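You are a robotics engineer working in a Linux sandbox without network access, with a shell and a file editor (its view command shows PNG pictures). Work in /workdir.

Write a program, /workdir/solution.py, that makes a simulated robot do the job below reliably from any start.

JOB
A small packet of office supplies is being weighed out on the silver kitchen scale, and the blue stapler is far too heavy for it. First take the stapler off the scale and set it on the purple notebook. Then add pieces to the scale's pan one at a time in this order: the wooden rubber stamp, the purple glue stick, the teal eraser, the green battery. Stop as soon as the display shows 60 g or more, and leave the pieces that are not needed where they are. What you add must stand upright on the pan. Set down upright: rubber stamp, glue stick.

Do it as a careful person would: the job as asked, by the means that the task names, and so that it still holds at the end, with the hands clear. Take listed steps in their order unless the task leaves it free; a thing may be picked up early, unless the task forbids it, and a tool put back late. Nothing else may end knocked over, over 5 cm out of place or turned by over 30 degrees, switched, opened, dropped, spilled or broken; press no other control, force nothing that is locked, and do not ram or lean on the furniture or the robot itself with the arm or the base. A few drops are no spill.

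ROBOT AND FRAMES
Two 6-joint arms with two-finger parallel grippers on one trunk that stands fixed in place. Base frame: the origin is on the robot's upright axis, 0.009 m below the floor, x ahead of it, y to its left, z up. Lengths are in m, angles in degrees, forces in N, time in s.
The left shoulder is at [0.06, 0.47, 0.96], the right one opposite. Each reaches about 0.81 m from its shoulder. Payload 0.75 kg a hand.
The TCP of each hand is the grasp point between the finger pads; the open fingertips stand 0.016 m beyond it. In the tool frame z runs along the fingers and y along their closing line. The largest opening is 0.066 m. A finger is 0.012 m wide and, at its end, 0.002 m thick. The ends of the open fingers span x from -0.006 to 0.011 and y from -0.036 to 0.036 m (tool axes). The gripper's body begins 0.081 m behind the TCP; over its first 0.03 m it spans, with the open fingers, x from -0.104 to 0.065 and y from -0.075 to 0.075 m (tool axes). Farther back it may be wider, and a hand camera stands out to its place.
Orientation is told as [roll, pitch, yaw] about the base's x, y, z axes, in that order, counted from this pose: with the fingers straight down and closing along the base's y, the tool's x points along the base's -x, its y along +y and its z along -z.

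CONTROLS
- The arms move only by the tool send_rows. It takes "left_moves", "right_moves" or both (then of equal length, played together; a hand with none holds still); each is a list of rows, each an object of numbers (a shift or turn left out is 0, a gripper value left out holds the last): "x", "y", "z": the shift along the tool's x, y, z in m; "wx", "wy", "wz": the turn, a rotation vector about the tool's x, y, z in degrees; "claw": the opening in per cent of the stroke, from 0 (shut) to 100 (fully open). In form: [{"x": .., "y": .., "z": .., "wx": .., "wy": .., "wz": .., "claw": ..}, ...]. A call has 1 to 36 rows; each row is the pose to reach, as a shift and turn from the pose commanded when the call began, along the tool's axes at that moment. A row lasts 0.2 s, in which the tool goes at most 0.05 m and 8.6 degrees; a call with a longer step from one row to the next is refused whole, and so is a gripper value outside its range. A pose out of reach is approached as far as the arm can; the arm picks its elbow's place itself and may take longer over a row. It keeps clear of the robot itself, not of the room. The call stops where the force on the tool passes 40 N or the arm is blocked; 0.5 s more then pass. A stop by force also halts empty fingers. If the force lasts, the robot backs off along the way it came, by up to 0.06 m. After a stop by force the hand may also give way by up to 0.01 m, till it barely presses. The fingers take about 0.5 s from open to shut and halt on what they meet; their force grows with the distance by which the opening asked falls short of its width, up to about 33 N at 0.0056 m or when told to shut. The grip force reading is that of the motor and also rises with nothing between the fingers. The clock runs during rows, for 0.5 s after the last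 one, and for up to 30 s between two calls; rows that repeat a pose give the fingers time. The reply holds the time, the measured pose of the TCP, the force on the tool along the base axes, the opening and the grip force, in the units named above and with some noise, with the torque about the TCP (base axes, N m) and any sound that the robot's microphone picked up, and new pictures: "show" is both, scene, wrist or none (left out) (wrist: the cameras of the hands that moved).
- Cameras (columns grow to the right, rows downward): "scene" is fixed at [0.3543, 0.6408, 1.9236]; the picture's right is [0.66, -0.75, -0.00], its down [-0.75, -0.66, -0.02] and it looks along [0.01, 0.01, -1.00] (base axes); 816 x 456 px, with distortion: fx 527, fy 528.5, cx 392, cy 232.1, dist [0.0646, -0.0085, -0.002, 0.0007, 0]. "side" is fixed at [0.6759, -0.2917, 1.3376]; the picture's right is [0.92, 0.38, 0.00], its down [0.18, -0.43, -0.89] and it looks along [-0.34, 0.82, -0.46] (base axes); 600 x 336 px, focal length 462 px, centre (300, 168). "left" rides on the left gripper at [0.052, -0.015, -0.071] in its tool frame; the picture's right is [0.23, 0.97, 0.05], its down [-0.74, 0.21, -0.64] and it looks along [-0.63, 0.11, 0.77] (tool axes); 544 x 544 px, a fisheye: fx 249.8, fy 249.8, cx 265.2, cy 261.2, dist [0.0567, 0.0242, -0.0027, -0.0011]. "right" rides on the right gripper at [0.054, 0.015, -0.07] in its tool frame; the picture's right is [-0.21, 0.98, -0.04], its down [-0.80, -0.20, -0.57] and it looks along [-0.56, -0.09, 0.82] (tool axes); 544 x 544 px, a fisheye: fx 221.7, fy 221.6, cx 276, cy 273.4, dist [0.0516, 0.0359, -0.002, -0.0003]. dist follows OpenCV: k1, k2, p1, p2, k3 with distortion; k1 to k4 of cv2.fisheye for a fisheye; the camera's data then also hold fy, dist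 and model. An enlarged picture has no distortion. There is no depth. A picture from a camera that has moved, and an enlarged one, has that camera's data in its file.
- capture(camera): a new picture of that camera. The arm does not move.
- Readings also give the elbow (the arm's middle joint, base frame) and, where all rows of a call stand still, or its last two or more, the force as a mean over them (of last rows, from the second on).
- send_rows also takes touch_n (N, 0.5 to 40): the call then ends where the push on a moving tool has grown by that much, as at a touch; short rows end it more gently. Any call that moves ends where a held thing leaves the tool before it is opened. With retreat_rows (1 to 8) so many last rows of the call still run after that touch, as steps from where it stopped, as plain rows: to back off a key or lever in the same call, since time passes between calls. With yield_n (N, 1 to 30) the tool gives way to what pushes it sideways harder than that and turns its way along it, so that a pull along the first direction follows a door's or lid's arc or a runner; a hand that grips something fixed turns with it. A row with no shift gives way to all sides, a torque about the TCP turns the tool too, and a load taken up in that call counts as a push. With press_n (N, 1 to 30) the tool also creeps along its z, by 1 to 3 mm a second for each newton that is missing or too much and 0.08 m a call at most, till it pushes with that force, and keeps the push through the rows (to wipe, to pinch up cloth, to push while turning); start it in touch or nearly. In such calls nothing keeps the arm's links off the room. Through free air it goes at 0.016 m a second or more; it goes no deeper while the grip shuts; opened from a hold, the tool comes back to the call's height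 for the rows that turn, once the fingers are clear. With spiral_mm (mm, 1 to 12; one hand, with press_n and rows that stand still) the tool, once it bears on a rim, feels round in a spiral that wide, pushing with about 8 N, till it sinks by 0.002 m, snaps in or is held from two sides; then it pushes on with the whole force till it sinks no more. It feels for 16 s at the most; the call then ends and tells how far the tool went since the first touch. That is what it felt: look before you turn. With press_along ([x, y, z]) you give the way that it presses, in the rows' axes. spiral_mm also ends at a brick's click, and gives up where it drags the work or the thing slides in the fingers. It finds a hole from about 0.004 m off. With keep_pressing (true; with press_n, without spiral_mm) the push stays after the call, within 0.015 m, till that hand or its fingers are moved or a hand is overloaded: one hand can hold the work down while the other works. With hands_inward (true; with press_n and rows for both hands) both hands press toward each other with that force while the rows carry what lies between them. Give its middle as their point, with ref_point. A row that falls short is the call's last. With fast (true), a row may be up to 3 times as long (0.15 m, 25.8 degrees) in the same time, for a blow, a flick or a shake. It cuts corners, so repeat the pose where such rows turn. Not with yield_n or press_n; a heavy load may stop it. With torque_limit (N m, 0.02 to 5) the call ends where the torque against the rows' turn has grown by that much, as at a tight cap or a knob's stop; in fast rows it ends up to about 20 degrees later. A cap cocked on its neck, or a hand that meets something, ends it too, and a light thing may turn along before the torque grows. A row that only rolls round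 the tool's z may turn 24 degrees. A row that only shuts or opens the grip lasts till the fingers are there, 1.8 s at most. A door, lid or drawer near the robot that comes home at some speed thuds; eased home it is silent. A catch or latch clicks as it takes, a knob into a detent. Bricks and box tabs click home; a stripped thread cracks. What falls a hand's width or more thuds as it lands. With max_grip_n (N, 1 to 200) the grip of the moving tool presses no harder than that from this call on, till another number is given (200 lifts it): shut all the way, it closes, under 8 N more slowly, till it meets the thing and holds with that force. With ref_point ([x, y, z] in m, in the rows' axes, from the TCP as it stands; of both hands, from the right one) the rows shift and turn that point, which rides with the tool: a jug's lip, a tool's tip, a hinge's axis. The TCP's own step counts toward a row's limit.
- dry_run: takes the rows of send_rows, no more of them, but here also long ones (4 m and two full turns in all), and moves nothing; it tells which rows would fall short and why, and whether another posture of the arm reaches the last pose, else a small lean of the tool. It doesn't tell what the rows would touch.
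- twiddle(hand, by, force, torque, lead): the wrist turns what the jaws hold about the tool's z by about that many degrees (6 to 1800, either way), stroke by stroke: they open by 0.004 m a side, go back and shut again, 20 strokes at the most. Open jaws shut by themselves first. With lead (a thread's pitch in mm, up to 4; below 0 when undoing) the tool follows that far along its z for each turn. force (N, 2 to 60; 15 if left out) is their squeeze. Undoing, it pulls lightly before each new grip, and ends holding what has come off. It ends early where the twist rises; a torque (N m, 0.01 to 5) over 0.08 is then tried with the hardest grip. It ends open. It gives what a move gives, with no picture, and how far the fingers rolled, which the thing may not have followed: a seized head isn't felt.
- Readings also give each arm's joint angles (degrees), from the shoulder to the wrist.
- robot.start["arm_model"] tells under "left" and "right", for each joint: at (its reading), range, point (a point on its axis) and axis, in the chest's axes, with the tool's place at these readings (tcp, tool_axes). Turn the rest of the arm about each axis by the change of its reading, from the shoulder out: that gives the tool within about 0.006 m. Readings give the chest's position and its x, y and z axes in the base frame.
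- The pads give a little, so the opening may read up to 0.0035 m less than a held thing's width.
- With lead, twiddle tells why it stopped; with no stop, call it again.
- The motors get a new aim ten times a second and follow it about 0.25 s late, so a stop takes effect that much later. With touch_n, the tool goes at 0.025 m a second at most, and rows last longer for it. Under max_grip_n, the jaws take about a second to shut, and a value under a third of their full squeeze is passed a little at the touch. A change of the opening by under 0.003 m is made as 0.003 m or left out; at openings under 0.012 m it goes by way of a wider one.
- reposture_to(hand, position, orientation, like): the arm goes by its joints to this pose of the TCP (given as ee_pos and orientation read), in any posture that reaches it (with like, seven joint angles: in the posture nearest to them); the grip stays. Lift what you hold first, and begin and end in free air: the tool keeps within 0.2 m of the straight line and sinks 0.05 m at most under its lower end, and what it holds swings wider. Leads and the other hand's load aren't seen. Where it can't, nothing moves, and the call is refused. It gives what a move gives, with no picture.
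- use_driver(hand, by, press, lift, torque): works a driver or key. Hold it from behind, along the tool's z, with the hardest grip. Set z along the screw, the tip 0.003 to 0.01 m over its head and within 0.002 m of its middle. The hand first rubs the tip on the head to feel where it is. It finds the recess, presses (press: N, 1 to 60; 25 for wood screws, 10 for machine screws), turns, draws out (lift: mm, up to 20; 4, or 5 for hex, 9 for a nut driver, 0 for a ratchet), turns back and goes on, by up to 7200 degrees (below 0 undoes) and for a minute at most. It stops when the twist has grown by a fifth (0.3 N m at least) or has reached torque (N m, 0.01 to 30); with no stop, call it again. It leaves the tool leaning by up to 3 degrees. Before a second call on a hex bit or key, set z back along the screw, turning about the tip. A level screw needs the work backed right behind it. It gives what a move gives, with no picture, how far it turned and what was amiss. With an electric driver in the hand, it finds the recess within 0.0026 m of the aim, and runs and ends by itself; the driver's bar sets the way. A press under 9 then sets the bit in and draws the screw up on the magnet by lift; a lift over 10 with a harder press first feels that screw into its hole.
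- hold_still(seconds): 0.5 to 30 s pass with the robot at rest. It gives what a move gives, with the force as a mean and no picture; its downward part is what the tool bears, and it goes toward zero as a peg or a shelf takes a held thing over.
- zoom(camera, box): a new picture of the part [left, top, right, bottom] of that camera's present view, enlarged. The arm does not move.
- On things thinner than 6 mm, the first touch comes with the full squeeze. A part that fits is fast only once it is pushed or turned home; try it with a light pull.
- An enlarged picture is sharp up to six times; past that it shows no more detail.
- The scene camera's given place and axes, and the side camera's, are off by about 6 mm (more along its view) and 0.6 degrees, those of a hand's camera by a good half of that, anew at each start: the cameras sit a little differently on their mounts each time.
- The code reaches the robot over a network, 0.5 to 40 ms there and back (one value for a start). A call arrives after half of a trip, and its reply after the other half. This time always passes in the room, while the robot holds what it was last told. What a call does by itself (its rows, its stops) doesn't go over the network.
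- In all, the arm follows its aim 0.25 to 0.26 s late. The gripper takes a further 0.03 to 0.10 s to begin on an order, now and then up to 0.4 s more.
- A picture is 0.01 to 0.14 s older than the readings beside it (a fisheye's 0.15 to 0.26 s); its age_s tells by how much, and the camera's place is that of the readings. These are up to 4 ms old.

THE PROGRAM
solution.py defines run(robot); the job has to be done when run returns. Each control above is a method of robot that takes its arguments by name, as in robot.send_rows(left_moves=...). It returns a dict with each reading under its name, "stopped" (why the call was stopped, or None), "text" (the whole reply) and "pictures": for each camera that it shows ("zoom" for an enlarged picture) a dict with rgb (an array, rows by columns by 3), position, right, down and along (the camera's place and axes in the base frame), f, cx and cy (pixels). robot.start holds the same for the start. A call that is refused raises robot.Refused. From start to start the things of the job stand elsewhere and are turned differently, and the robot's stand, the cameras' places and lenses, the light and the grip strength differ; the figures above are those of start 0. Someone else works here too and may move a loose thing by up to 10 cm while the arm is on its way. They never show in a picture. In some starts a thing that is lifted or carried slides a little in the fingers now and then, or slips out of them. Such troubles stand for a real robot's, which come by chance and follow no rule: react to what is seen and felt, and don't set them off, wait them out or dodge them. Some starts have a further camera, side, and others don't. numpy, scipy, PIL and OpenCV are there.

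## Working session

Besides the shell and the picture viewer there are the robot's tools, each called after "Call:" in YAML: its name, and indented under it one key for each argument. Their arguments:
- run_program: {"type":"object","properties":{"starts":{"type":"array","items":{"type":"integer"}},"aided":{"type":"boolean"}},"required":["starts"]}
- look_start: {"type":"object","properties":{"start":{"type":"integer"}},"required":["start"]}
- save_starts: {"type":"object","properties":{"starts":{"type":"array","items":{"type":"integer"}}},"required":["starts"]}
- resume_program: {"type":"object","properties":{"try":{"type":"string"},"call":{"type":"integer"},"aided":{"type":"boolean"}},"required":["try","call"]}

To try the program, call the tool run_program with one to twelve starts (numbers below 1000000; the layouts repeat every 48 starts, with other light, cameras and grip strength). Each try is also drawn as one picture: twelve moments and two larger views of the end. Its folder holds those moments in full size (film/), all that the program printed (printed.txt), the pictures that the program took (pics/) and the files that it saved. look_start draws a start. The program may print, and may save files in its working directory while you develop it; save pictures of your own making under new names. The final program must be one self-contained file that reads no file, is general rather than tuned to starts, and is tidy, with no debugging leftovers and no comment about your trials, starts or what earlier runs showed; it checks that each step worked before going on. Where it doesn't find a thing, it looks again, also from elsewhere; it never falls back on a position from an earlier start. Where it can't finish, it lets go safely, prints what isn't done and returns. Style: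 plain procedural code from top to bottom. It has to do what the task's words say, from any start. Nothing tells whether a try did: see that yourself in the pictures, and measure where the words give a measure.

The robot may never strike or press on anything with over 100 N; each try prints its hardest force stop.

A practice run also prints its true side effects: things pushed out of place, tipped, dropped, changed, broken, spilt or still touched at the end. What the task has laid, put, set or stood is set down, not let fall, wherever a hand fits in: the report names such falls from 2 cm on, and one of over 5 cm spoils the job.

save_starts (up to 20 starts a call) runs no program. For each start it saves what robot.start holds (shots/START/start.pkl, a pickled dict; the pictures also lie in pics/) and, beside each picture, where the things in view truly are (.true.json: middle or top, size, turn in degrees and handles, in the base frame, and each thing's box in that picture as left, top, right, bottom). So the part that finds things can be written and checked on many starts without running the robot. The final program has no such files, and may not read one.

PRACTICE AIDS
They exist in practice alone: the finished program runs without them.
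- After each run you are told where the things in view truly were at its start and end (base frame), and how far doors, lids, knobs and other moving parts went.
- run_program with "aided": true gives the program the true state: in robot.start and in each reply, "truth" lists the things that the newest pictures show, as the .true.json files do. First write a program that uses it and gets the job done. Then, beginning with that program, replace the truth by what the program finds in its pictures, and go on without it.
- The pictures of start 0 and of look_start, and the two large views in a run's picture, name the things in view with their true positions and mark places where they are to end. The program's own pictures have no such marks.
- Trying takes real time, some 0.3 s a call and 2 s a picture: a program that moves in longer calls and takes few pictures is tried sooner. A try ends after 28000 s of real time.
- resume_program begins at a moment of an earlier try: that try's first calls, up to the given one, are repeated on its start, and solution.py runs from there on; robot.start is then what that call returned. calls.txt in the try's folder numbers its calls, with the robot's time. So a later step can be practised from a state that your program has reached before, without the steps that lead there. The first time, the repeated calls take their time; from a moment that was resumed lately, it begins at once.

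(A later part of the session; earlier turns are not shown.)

View /workdir/tmp/a.png

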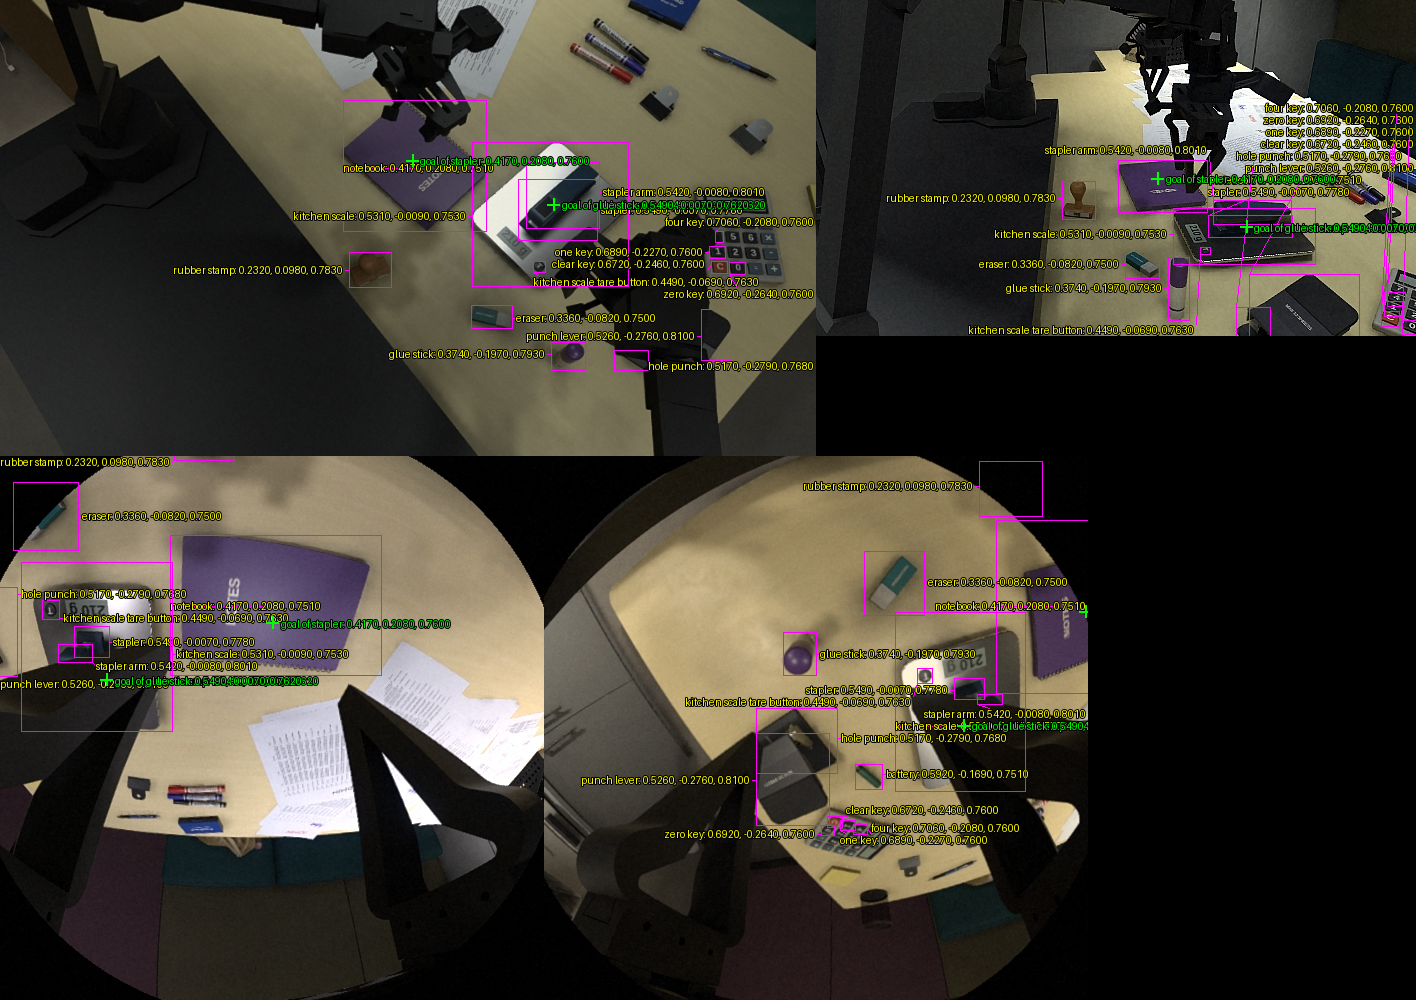

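View /workdir/tmp/b.png

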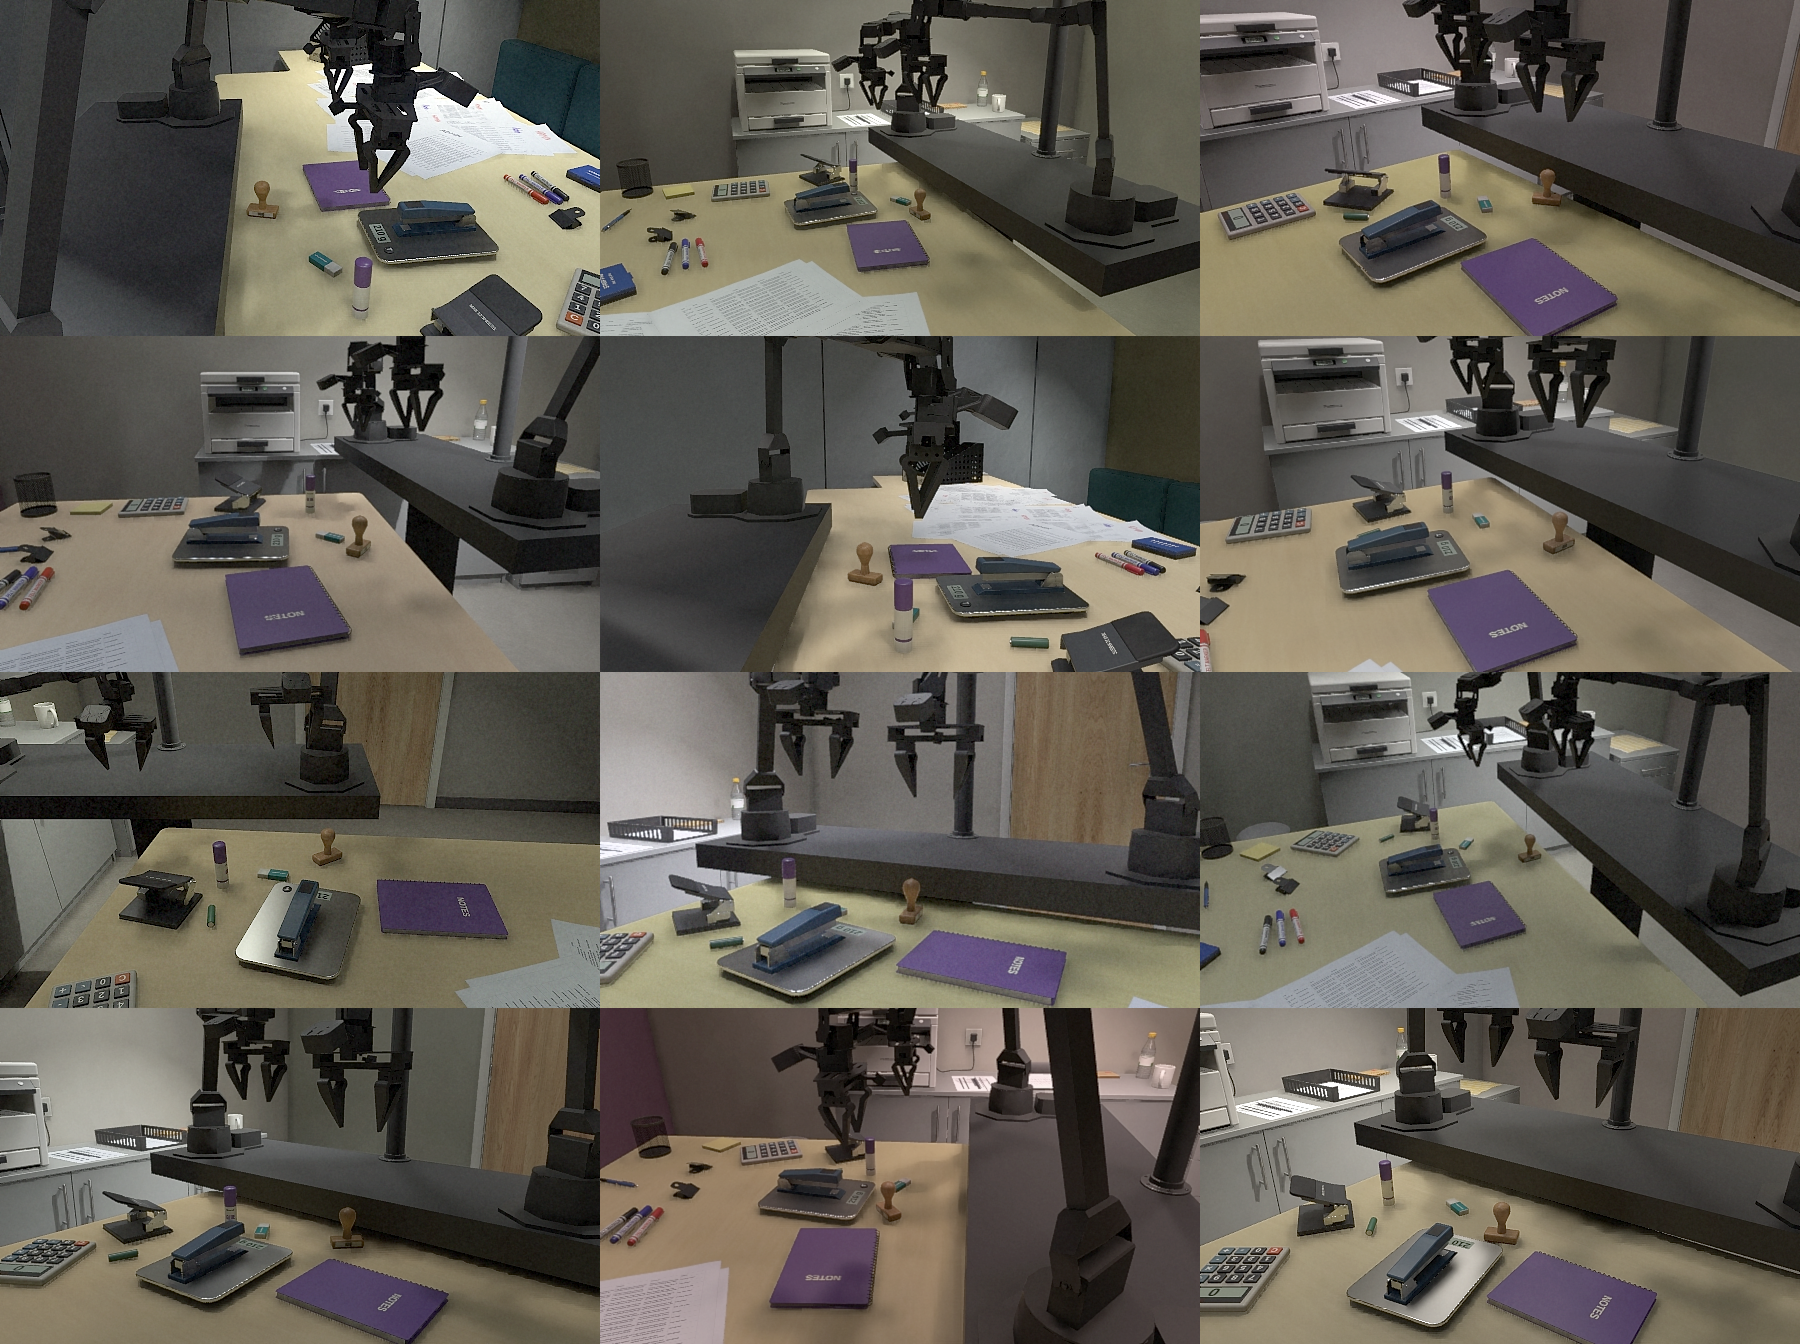

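```bash
cd /workdir; mkdir -p exp; cat > exp/lib.py <<'E'
import numpy as np, cv2, pickle, time
from scipy.spatial.transform import Rotation as Rot
DOWN=np.diag([-1.,1.,-1.])
S={}
LOG=[]
def note(r,tag=''):
    for k,v in r.items():
        if k not in('pictures','text'): S[k]=v
    LOG.append((tag,r)); return r
def pose(h):
    return np.array(S[h+'_ee_pos']),Rot.from_euler('xyz',S[h+'_orientation'],degrees=True).as_matrix()@DOWN
def rz(a): return Rot.from_euler('z',a,degrees=True).as_matrix()
def ori(yaw,pitch=0,roll=0): return rz(yaw)@Rot.from_euler('x',roll,degrees=True).as_matrix()@Rot.from_euler('y',-pitch,degrees=True).as_matrix()@DOWN
def rows(h,p,R,claw=None,step=.035,ang=7):
    p0,R0=pose(h); d=R0.T@(np.array(p)-p0); w=Rot.from_matrix(R0.T@R).as_rotvec(degrees=True)
    n=int(max(1,np.ceil(np.linalg.norm(d)/step),np.ceil(np.linalg.norm(w)/ang)))
    out=[]
    for i in range(1,n+1):
        r=dict(zip(['x','y','z','wx','wy','wz'],map(float,np.r_[d,w]*i/n)))
        if claw is not None: r['claw']=claw
        out.append(r)
    return out
def move(robot,h,p,R,claw=None,tag='',step=.035,**kw):
    r=note(robot.send_rows(**{h+'_moves':rows(h,p,R,claw,step)},**kw),tag)
    q,Q=pose(h)
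    print(tag,h,'t',r['clock'],'err',np.round((q-p)*1000,1),np.round(Rot.from_matrix(Q@R.T).as_rotvec(degrees=True),1),'F',r[h+'_contact_force'],'open',r[h+'_opening'],r[h+'_grip_force'],'q',r[h+'_joint angles'],r['stopped'])
    return r
def dump(): pickle.dump(LOG,open('log.pkl','wb'))
E
cat > exp/e1.py <<'E'
def proj(p,X):
    d=np.array(X)-p['position']; c=np.array([d@p['right'],d@p['down'],d@p['along']])
    return np.array([p['cx']+p['f']*c[0]/c[2],p['cy']+p['f']*c[1]/c[2]]),p['f']/c[2]
def zoomat(robot,cam,X,half,tag):
    p=robot.start['pictures'][cam]; u,s=proj(p,X); H,W=p['rgb'].shape[:2]
    b=[int(max(0,u[0]-half*s)),int(max(0,u[1]-half*s)),int(min(W,u[0]+half*s)),int(min(H,u[1]+half*s))]
    try:
        r=note(robot.zoom(camera=cam,box=b),tag); z=r['pictures']['zoom']
        print(tag,b,{k:(v if k!='rgb' else v.shape) for k,v in z.items()},r.get('clock'))
        return r
    except robot.Refused as e: print('refused',tag,e)
def run(robot):
    note(robot.start,'start')
    T={t['name']:t for t in robot.start['truth']}
    print(T.keys())
    for n,h in [('stapler',.1),('rubber stamp',.06),('glue stick',.07),('hole punch',.1)]:
        r=zoomat(robot,'side',T[n]['centre'],h,'side '+n)
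    print(r['text'],r.keys())
    zoomat(robot,'side',pose('left')[0]+[0,0,.08],.15,'side left')
    zoomat(robot,'side',pose('right')[0]+[0,0,.08],.15,'side right')
    r=move(robot,'left',[.3,.55,1.05],ori(0),tag='park')
    print(r['text'])
    move(robot,'right',[.3,-.55,1.05],ori(0),tag='park')
    r=note(robot.capture(camera='scene'),'scene'); print(r['text'])
    for n,h in [('kitchen scale',.15),('rubber stamp',.07),('glue stick',.07),('eraser',.06)]:
        zoomat(robot,'scene',T[n]['centre'],h,'scene '+n)
    zoomat(robot,'scene',T['kitchen scale']['centre'],.45,'scene all')
    for n,h in [('rubber stamp','left'),('glue stick','right')]:
        c=np.array(T[n]['centre'])
        for pit in (0,30):
            R=ori(-45 if h=='left' else 45,pit)
            p=c+[0,0,.03]-R[:,2]*.09
            move(robot,h,p+[0,0,.06],R,tag='over')
            move(robot,h,p,R,tag='hover')
            move(robot,h,p,R,tag='hover',show='wrist')
            r=note(robot.zoom(camera=h,box=[150,120,400,370]),'handzoom'); print({k:(v if k!='rgb' else v.shape) for k,v in r['pictures']['zoom'].items()})
            zoomat(robot,'side',p+[0,0,.05],.18,'side hand')
    dump()
E
cat exp/lib.py exp/e1.py > solution.py
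```

```text
(no output)
```

Call:
run_program:
  starts: [5]
  aided: true

```text
start 5: the program ran to its end; ended at 22 s after 34 calls; force stops 0; side effects: none; picture: runs/005_start5/film.png
truly, at the start (base frame, m): stapler middle [0.536, 0.108, 0.789], turned -86.0 degrees; notebook middle [0.403, 0.321, 0.761], turned 2.0 degrees; rubber stamp middle [0.276, 0.206, 0.794], turned 150.0 degrees; kitchen scale pan top [0.536, 0.108, 0.773], turned -86.0 degrees; glue stick middle [0.334, -0.056, 0.803], turned -157.0 degrees; eraser middle [0.343, 0.028, 0.761], turned -114.0 degrees; kitchen scale tare button middle [0.436, 0.046, 0.774], slid to -0.0 (shut 0.0, open 0.002); battery middle [0.503, -0.058, 0.762], turned -98.0 degrees; stapler arm middle [0.53, 0.108, 0.812], turned to -0.0 degrees (shut 0.0, open 6.0); punch lever middle [0.564, -0.172, 0.821], turned to -0.0 degrees (shut 0.0, open 30.0); kitchen scale middle [0.519, 0.107, 0.764], turned -86.0 degrees; hole punch middle [0.555, -0.17, 0.778], turned -102.0 degrees; clear key middle [0.669, -0.089, 0.77], slid to -0.0 (shut 0.0, open 0.002); document middle [0.547, 0.615, 0.756], its own corners [[0.409, 0.734, 0.755], [0.389, 0.525, 0.757], [0.684, 0.496, 0.755], [0.705, 0.705, 0.757]], 100% lying open; document middle [0.654, 0.525, 0.756], its own corners [[0.473, 0.547, 0.756], [0.573, 0.362, 0.758], [0.834, 0.503, 0.759], [0.735, 0.688, 0.759]], 100% lying open; zero key middle [0.673, -0.116, 0.77], slid to -0.0 (shut 0.0, open 0.002)
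truly, at the end (base frame, m): stapler middle [0.536, 0.108, 0.789], turned -86.0 degrees; notebook middle [0.403, 0.321, 0.761], turned 2.0 degrees; rubber stamp middle [0.276, 0.206, 0.794], turned 150.0 degrees; kitchen scale pan top [0.536, 0.108, 0.773], turned -86.0 degrees; glue stick middle [0.334, -0.056, 0.803], turned -157.0 degrees; eraser middle [0.343, 0.028, 0.761], turned -114.0 degrees; kitchen scale tare button middle [0.436, 0.046, 0.774], slid to -0.0 (shut 0.0, open 0.002); battery middle [0.503, -0.058, 0.762], turned -98.0 degrees; punch pins middle [0.531, -0.165, 0.797], slid to -0.0 (shut 0.0, open 0.008); punch lever middle [0.564, -0.172, 0.821], turned to -0.0 degrees (shut 0.0, open 30.0); hole punch middle [0.555, -0.17, 0.778], turned -102.0 degrees; stapler arm middle [0.53, 0.108, 0.812], turned to -0.0 degrees (shut 0.0, open 6.0); kitchen scale middle [0.519, 0.107, 0.764], turned -86.0 degrees; clear key middle [0.669, -0.089, 0.77], slid to -0.0 (shut 0.0, open 0.002); zero key middle [0.673, -0.116, 0.77], slid to -0.0 (shut 0.0, open 0.002); equals key middle [0.676, -0.143, 0.77], slid to -0.0 (shut 0.0, open 0.002)
truly, parts that move: kitchen scale tare button slides from 0 (shut) to 2 (open) mm: -0 at the start, -0 to -0 on the way, -0 at the end; stapler arm turns from 0 (shut) to 6 (open) degrees: -0 at the start, -0 to -0 on the way, -0 at the end; punch lever turns from 0 (shut) to 30 (open) degrees: -0 at the start, -0 to -0 on the way, -0 at the end; clear key slides from 0 (shut) to 2 (open) mm: -0 at the start, -0 to -0 on the way, -0 at the end; zero key slides from 0 (shut) to 2 (open) mm: -0 at the start, -0 to -0 on the way, -0 at the end; equals key slides from 0 (shut) to 2 (open) mm: -0 at the start, -0 to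 -0 on the way, -0 at the end; plus key slides from 0 (shut) to 2 (open) mm: -0 at the start, -0 to -0 on the way, -0 at the end; one key slides from 0 (shut) to 2 (open) mm: -0 at the start, -0 to -0 on the way, -0 at the end
0.5] None
{'position': array([0.1763, 0.2878, 0.9339]), 'right': array([ 0.6014,  0.7929, -0.0977]), 'down': array([ 0.411 , -0.2022,  0.8889]), 'along': array([ 0.685 , -0.5748, -0.4476]), 'f': 440.3, 'cx': 256.4, 'cy': 341.7, 'age_s': 0.256, 'rgb': (544, 544, 3)}
side hand [152, 44, 345, 236] {'position': array([ 0.2994, -0.6244,  1.0559]), 'right': array([ 0.9989, -0.0463,  0.    ]), 'down': array([-0.0083, -0.179 , -0.9838]), 'along': array([ 0.0456,  0.9828, -0.1792]), 'f': 807.8, 'cx': 390.1, 'cy': 217.0, 'age_s': 0.086, 'rgb': (336, 600, 3)} None
over right t 17.0 err [-0.6 -4.  -1.4] [-0.4 -0.6 -0.3] F [-10.6, -16.0, -5.9] open 0.066 0.0 q [56.6, 28.0, 0.0, 64.9, -0.7, 87.2, 11.9] None
hover right t 17.9 err [2.5 5.4 3.9] [ 0.1 -0.2  0.3] F [2.1, 4.0, 6.1] open 0.066 0.0 q [56.7, 31.5, 0.0, 69.7, -0.2, 78.6, 11.3] None
hover right t 18.7 err [ -1.6  -0.3 -10.4] [-0.8  0.4  0.4] F [6.6, 12.7, 2.7] open 0.066 0.0 q [56.7, 31.6, 0.0, 72.4, -0.1, 77.1, 11.3] None
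{'position': array([ 0.2855, -0.0804,  0.9831]), 'right': array([-0.4599,  0.8878,  0.0162]), 'down': array([0.7086, 0.356 , 0.6093]), 'along': array([ 0.5352,  0.2917, -0.7927]), 'f': 437.1, 'cx': 254.9, 'cy': 301.3, 'age_s': 0.186, 'rgb': (544, 544, 3)}
side hand [162, 7, 451, 296] {'position': array([ 0.2994, -0.6244,  1.0559]), 'right': array([ 0.9989, -0.0463,  0.    ]), 'down': array([-0.0083, -0.179 , -0.9838]), 'along': array([ 0.0456,  0.9828, -0.1792]), 'f': 536.6, 'cx': 292.4, 'cy': 187.2, 'age_s': 0.059, 'rgb': (336, 600, 3)} None
over right t 20.3 err [ 0.  -3.1 -2. ] [-0.8  0.5 -0.1] F [8.2, 12.7, 1.1] open 0.066 0.0 q [60.9, 3.5, 0.0, 108.5, -12.1, 40.5, 23.2] None
hover right t 21.3 err [ 1.6 -0.6 16.3] [ 1.5 -0.9 -0.5] F [2.3, 1.1, 6.7] open 0.066 0.1 q [61.0, 6.6, 0.0, 114.3, -16.9, 29.4, 29.2] None
hover right t 22.1 err [-0.9 -0.8 -1.3] [ 0.1 -0.3 -0.1] F [0.1, 0.3, 6.0] open 0.066 0.0 q [61.3, 8.6, 0.0, 114.9, -17.6, 28.5, 29.7] None
{'position': array([ 0.2339, -0.1333,  0.9439]), 'right': array([-0.4928,  0.8518,  0.1775]), 'down': array([0.4129, 0.0493, 0.9095]), 'along': array([ 0.7659,  0.5215, -0.3762]), 'f': 437.1, 'cx': 254.9, 'cy': 301.3, 'age_s': 0.164, 'rgb': (544, 544, 3)}
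side hand [128, 13, 433, 318] {'position': array([ 0.2994, -0.6244,  1.0559]), 'right': array([ 0.9989, -0.0463,  0.    ]), 'down': array([-0.0083, -0.179 , -0.9838]), 'along': array([ 0.0456,  0.9828, -0.1792]), 'f': 508.5, 'cx': 321.5, 'cy': 170.8, 'age_s': 0.07, 'rgb': (336, 600, 3)} None
```

```bash
cd /workdir; ls runs/005_start5 runs/005_start5/pics; cat runs/005_start5/calls.txt | cut -c1-200| head -20; head -c 7000 runs/005_start5/printed.txt; cat > sheet.py <<'E'
import sys,cv2,numpy as np
def sheet(ims,out,cols=3,gamma=.75,size=None,labels=None):
    ims=[cv2.imread(i) if isinstance(i,str) else i for i in ims]
    if size: ims=[cv2.resize(i,None,fx=size/max(i.shape[:2]),fy=size/max(i.shape[:2]),interpolation=cv2.INTER_AREA) for i in ims]
    H=max(i.shape[0] for i in ims);W=max(i.shape[1] for i in ims)
    o=np.zeros((H*((len(ims)+cols-1)//cols),W*cols,3),np.uint8)
    for k,i in enumerate(ims):
        if i.ndim==2: i=np.dstack([i]*3)
        y,x=k//cols*H,k%cols*W
        o[y:y+i.shape[0],x:x+i.shape[1]]=(255*(i/255.)**gamma).astype(np.uint8)
        if labels: cv2.putText(o,str(labels[k]),(x+3,y+14),0,.45,(0,255,255),1)
    cv2.imwrite(out,o)
if __name__=='__main__':
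    sheet(sys.argv[3:],sys.argv[1],int(sys.argv[2]),labels=[a.split('/')[-1] for a in sys.argv[3:]])
E
```

```text
runs/005_start5:
calls.txt
film
film.png
log.pkl
pics
printed.txt
solution.py

runs/005_start5/pics:
000_left.json
000_left.png
000_right.json
000_right.png
000_scene.json
000_scene.png
000_side.json
000_side.png
001_zoom.json
001_zoom.png
002_zoom.json
002_zoom.png
003_zoom.json
003_zoom.png
004_zoom.json
004_zoom.png
005_zoom.json
005_zoom.png
006_zoom.json
006_zoom.png
010_scene.json
010_scene.png
011_zoom.json
011_zoom.png
012_zoom.json
012_zoom.png
013_zoom.json
013_zoom.png
014_zoom.json
014_zoom.png
015_zoom.json
015_zoom.png
018_left.json
018_left.png
019_zoom.json
019_zoom.png
020_zoom.json
020_zoom.png
024_left.json
024_left.png
025_zoom.json
025_zoom.png
026_zoom.json
026_zoom.png
030_right.json
030_right.png
031_zoom.json
031_zoom.png
032_zoom.json
032_zoom.png
035_right.json
035_right.png
037_zoom.json
037_zoom.png
038_zoom.json
038_zoom.png
1 0.0 s zoom
2 0.1 s zoom
3 0.1 s zoom
4 0.1 s zoom
5 0.1 s zoom
6 0.1 s zoom
7 2.1 s send_rows
8 5.6 s send_rows
9 5.6 s capture
10 5.6 s zoom
11 5.7 s zoom
12 5.7 s zoom
13 5.7 s zoom
14 5.7 s zoom
15 8.6 s send_rows
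16 9.5 s send_rows
17 10.2 s send_rows
18 10.2 s zoom
19 10.2 s zoom
20 11.8 s send_rows
dict_keys(['stapler', 'notebook', 'rubber stamp', 'kitchen scale pan', 'glue stick', 'eraser', 'kitchen scale tare button', 'battery', 'stapler arm', 'punch lever', 'kitchen scale', 'hole punch', 'clear key', 'document', 'zero key'])
side stapler [360, 185, 479, 304] {'position': array([ 0.2994, -0.6244,  1.0559]), 'right': array([ 0.9989, -0.0463,  0.    ]), 'down': array([-0.0083, -0.179 , -0.9838]), 'along': array([ 0.0456,  0.9828, -0.1792]), 'f': 1303.3, 'cx': -37.4, 'cy': -48.0, 'age_s': 0.101, 'rgb': (336, 600, 3)} None
side rubber stamp [234, 194, 299, 258] {'position': array([ 0.2994, -0.6244,  1.0559]), 'right': array([ 0.9989, -0.0463,  0.    ]), 'down': array([-0.0083, -0.179 , -0.9838]), 'along': array([ 0.0456,  0.9828, -0.1792]), 'f': 2423.3, 'cx': 475.9, 'cy': -136.5, 'age_s': 0.121, 'rgb': (336, 600, 3)} None
side glue stick [252, 226, 359, 333] {'position': array([ 0.2994, -0.6244,  1.0559]), 'right': array([ 0.9989, -0.0463,  0.    ]), 'down': array([-0.0083, -0.179 , -0.9838]), 'along': array([ 0.0456,  0.9828, -0.1792]), 'f': 1449.4, 'cx': 282.7, 'cy': -182.1, 'age_s': 0.085, 'rgb': (336, 600, 3)} None
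side hole punch [422, 249, 600, 336] {'position': array([ 0.2994, -0.6244,  1.0559]), 'right': array([ 0.9989, -0.0463,  0.    ]), 'down': array([-0.0083, -0.179 , -0.9838]), 'along': array([ 0.0456,  0.9828, -0.1792]), 'f': 1555.9, 'cx': -411.2, 'cy': -230.3, 'age_s': 0.095, 'rgb': (336, 600, 3)} None
3.37 times; it has an f, cx and cy of its own dict_keys(['stopped', 'text', '3.37 times; it has an f, cx and cy of its own', 'truth', 'pictures'])
side left [260, 9, 402, 151] {'position': array([ 0.2994, -0.6244,  1.0559]), 'right': array([ 0.9989, -0.0463,  0.    ]), 'down': array([-0.0083, -0.179 , -0.9838]), 'along': array([ 0.0456,  0.9828, -0.1792]), 'f': 1092.2, 'cx': 226.6, 'cy': 376.2, 'age_s': 0.115, 'rgb': (336, 600, 3)} None
side right [200, 0, 439, 220] {'position': array([ 0.2994, -0.6244,  1.0559]), 'right': array([ 0.9989, -0.0463,  0.    ]), 'down': array([-0.0083, -0.179 , -0.9838]), 'along': array([ 0.0456,  0.9828, -0.1792]), 'f': 705.0, 'cx': 270.2, 'cy': 256.6, 'age_s': 0.068, 'rgb': (336, 600, 3)} None
park left t 2.1 err [-0.1 -1.3 -4.2] [-0.4  0.5 -0.2] F [8.6, 2.1, -0.7] open 0.066 0.1 q [-18.3, -19.7, 0.0, 112.9, 0.2, 87.4, -18.5] None
clock: 2.1
left_ee_pos: [0.2999, 0.5487, 1.0458]
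left_orientation: [-0.4, 0.5, -0.2]
left_contact_force: [8.6, 2.1, -0.7]
left_torque: [0.16, -0.34, 0.03]
left_opening: 0.066
left_grip_force: 0.1
left_joint angles: [-18.3, -19.7, 0.0, 112.9, 0.2, 87.4, -18.5]
left_elbow: [0.017, 0.456, 1.2632]
right_ee_pos: [0.3514, -0.0401, 0.9548]
right_orientation: [-0.7, 0.5, 0.0]
right_contact_force: [-0.3, 0.0, 1.0]
right_torque: [0.04, -0.08, -0.01]
right_opening: 0.066
right_grip_force: 0.2
right_joint angles: [55.9, 35.5, 0.0, 57.3, 0.1, 88.0, 55.8]
right_elbow: [0.1852, -0.2861, 1.169]
left joints allow a turn about the tool's z of: [150.0, -190.0]
chest position: [-0.0, -0.0001, 0.9597]
chest axes: [[1.0, 0.0, 0.0], [0.0, 1.0, 0.0], [0.0, 0.0, 1.0]]
park right t 5.6 err [-2.1  2.2 -5.9] [ 1.1  0.4 -0. ] F [-3.6, 2.0, -7.4] open 0.066 0.1 q [-18.8, -19.9, 0.0, 113.5, 0.9, 87.3, -18.9] None
taken
scene kitchen scale [378, 86, 527, 235] {'position': array([0.1219, 0.1125, 1.7141]), 'right': array([ 0.2279, -0.9737,  0.    ]), 'down': array([-0.946 , -0.2214, -0.237 ]), 'along': array([ 0.2307,  0.054 , -0.9715]), 'f': 1527.8, 'cx': 266.3, 'cy': 452.8, 'age_s': 0.087, 'rgb': (453, 816, 3)} None
scene rubber stamp [338, 225, 413, 300] {'position': array([0.1219, 0.1125, 1.7141]), 'right': array([ 0.2279, -0.9737,  0.    ]), 'down': array([-0.946 , -0.2214, -0.237 ]), 'along': array([ 0.2307,  0.054 , -0.9715]), 'f': 3032.0, 'cx': 590.9, 'cy': 61.0, 'age_s': 0.107, 'rgb': (453, 816, 3)} None
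scene glue stick [483, 225, 559, 301] {'position': array([0.1219, 0.1125, 1.7141]), 'right': array([ 0.2279, -0.9737,  0.    ]), 'down': array([-0.946 , -0.2214, -0.237 ]), 'along': array([ 0.2307,  0.054 , -0.9715]), 'f': 2995.5, 'cx': -277.0, 'cy': 60.3, 'age_s': 0.06, 'rgb': (453, 816, 3)} None
scene eraser [443, 222, 505, 284] {'position': array([0.1219, 0.1125, 1.7141]), 'right': array([ 0.2279, -0.9737,  0.    ]), 'down': array([-0.946 , -0.2214, -0.237 ]), 'along': array([ 0.2307,  0.054 , -0.9715]), 'f': 3665.2, 'cx': -88.6, 'cy': 95.6, 'age_s': 0.09, 'rgb': (453, 816, 3)} None
scene all [230, 0, 676, 384] {'position': array([0.1219, 0.1125, 1.7141]), 'right': array([ 0.2279, -0.9737,  0.    ]), 'down': array([-0.946 , -0.2214, -0.237 ]), 'along': array([ 0.2307,  0.054 , -0.9715]), 'f': 594.5, 'cx': 353.4, 'cy': 276.8, 'age_s': 0.11, 'rgb': (453, 816, 3)} None
over left t 8.6 err [2.8 4.5 1.4] [ 0.8 -0.6  0.3] F [-7.7, 10.4, -2.5] open 0.066 0.1 q [50.4, -1.3, 0.0, 108.0, -1.0, 73.5, 6.0] None
hover left t 9.5 err [ 4.2 -4.5  7.1] [-0.5 -0.6 -0.1] F [2.9, -0.8, 6.5] open 0.066 0.1 q [50.8, 3.3, 0.0, 113.5, -0.2, 62.4, 5.7] None
hover left t 10.2 err [-0.2 -0.6 -1.5] [0.1 0.1 0. ] F [2.9, -1.8, 6.6] open 0.066 0.0 q [50.8, 3.6, 0.0, 115.0, 0.0, 61.6, 5.7] None
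{'position': array([0.2281, 0.2346, 0.9829]), 'right': array([ 0.5738,  0.8189, -0.0115]), 'down': array([ 0.6893, -0.4752,  0.5469]), 'along': array([ 0.4424, -0.3218, -0.8371]), 'f': 440.3, 'cx': 256.4, 'cy': 341.7, 'age_s': 0.245, 'rgb': (544, 544, 3)}
side hand [165, 35, 365, 235] {'position': array([ 0.2994, -0.6244,  1.0559]), 'right': array([ 0.9989, -0.0463,  0.    ]), 'down': array([-0.0083, -0.179 , -0.9838]), 'along': array([ 0.0456,  0.9828, -0.1792]), 'f': 775.4, 'cx': 358.8, 'cy': 223.4, 'age_s': 0.074, 'rgb': (336, 600, 3)} None
over left t 11.8 err [-2.   0.7 -8.5] [0.8 1.  0.3] F [7.2, -8.5, 1.8] open 0.066 0.0 q [55.1, -24.7, 0.0, 140.1, -8.0, 36.6, 15.6] None
hover left t 12.7 err [ 0.9 -2.1  9.3] [-0.9 -0.8 -0.2] F [-0.1, -1.4, 7.3] open 0.066 0.1 q [55.1, -19.4, 0.0, 146.4, -13.0, 22.7, 20.5] None
hover left t 13.4 err [-0.8  0.5 -1.2] [-0.2 -0.3 -0.4] F [-1.8, -3.1, 6.8] open 0.066 0.1 q [54.8, -18.1, 0.0, 147.5, -13.3, 21.1, 20.5] None
{'position': array([0.1763, 0.2878, 0.9339]), 'right': array([ 0.6014,  0.7929, -0.0977]), 'down': array([ 0.411 , -0.2022,  0.8889]), 'along': array([ 0.685 , -0.5748, -0.4476]), 'f': 440.3, 'cx': 256.4, 'cy': 341.7, 'age_s': 0.256, 'rgb': (544, 544, 3)}
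side hand [152, 44, 345, 236] {'position': array([ 0.2994, -0.6244,  1.0559]), 'right': array([ 0.9989, -0.0463,  0.    ]), 'down': array([-0.0083, -0.179 , -0.9838]), 'along': array([ 0.0456,  0.9828, -0.1792]), 'f': 807.8, 'cx': 390.1, 'cy': 217.0, 'age_s': 0.086, 'rgb': (336, 600, 3)} None
over right t 17.0 err [-0.6 -4.  -1.4] [-0.4 -0.6 -0.3] F [-10.6, -16.0, -5.9] open 0.066 0.0 q [56.6, 28.0, 0.0, 64.9, -0.7, 87.2, 11.9] None
hover right t 17.9 err [2.5 5.4 3.9] [ 0.1 -0.2  0.3] F [2.1, 4.0, 6.1] open 0.066 0.0 q [56.7, 31.5, 0.0, 69.7, -0.2, 78.6, 11.3] None
hover right t 18.7 err [ -1.6  -0.3 -10.4] [-0.8  0.4  0.4] F [6.6, 12.7, 2.7] open 
```

View /workdir/runs/005_start5/film.png

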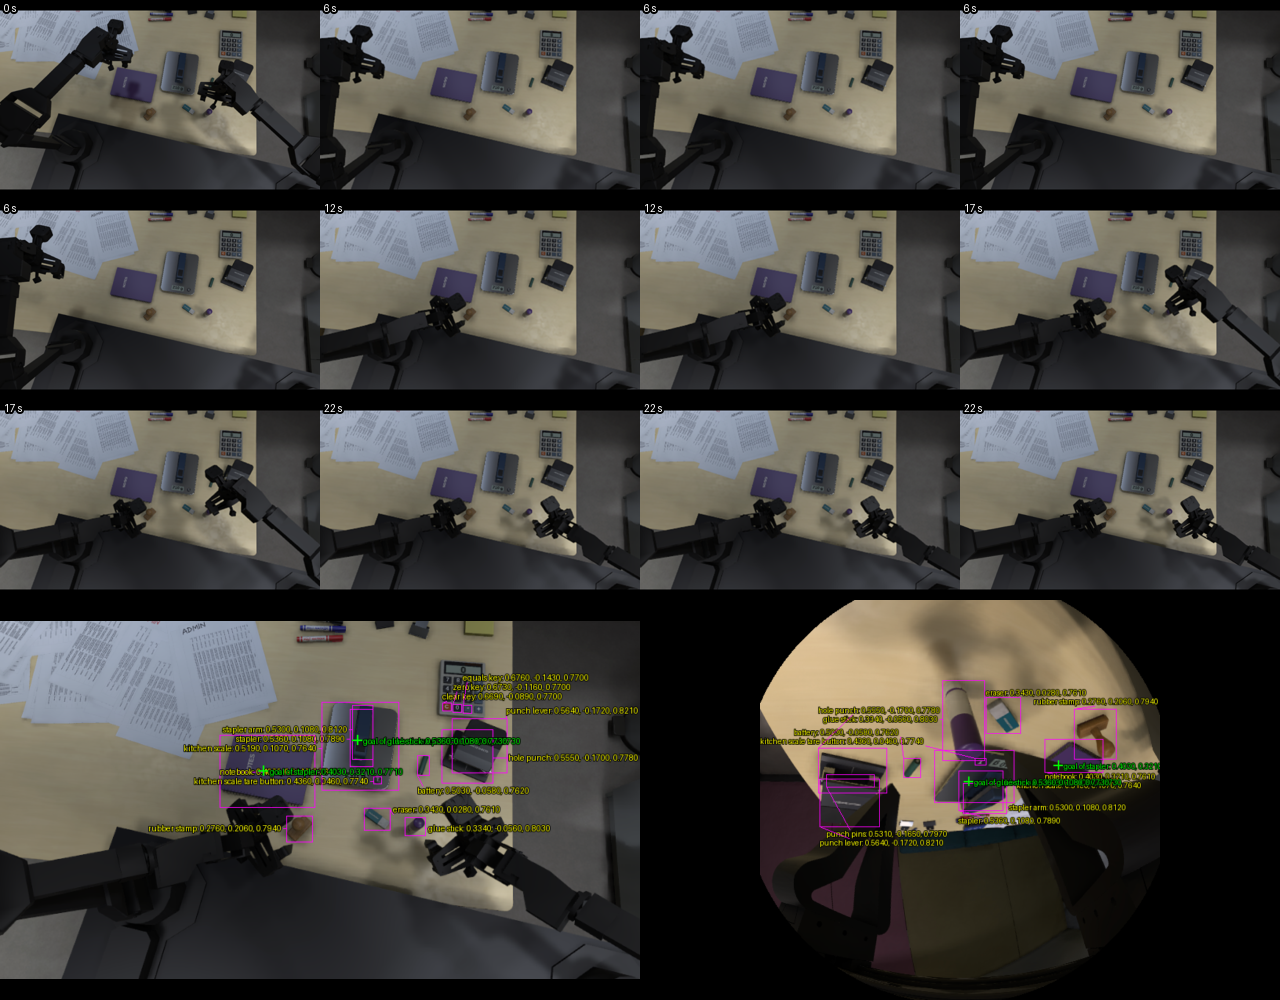

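```bash
cd /workdir; P=runs/005_start5/pics; python sheet.py tmp/a.png 3 $P/00[1-6]_zoom.png $P/020_zoom.png $P/026_zoom.png $P/032_zoom.png $P/038_zoom.png;  python sheet.py tmp/b.png 2 $P/010_scene.png $P/01[1-5]_zoom.png; python sheet.py tmp/c.png 4 $P/018_left.png $P/019_zoom.png $P/024_left.png $P/025_zoom.png $P/030_right.png $P/031_zoom.png $P/035_right.png $P/037_zoom.png
```

```text
(no output)
```

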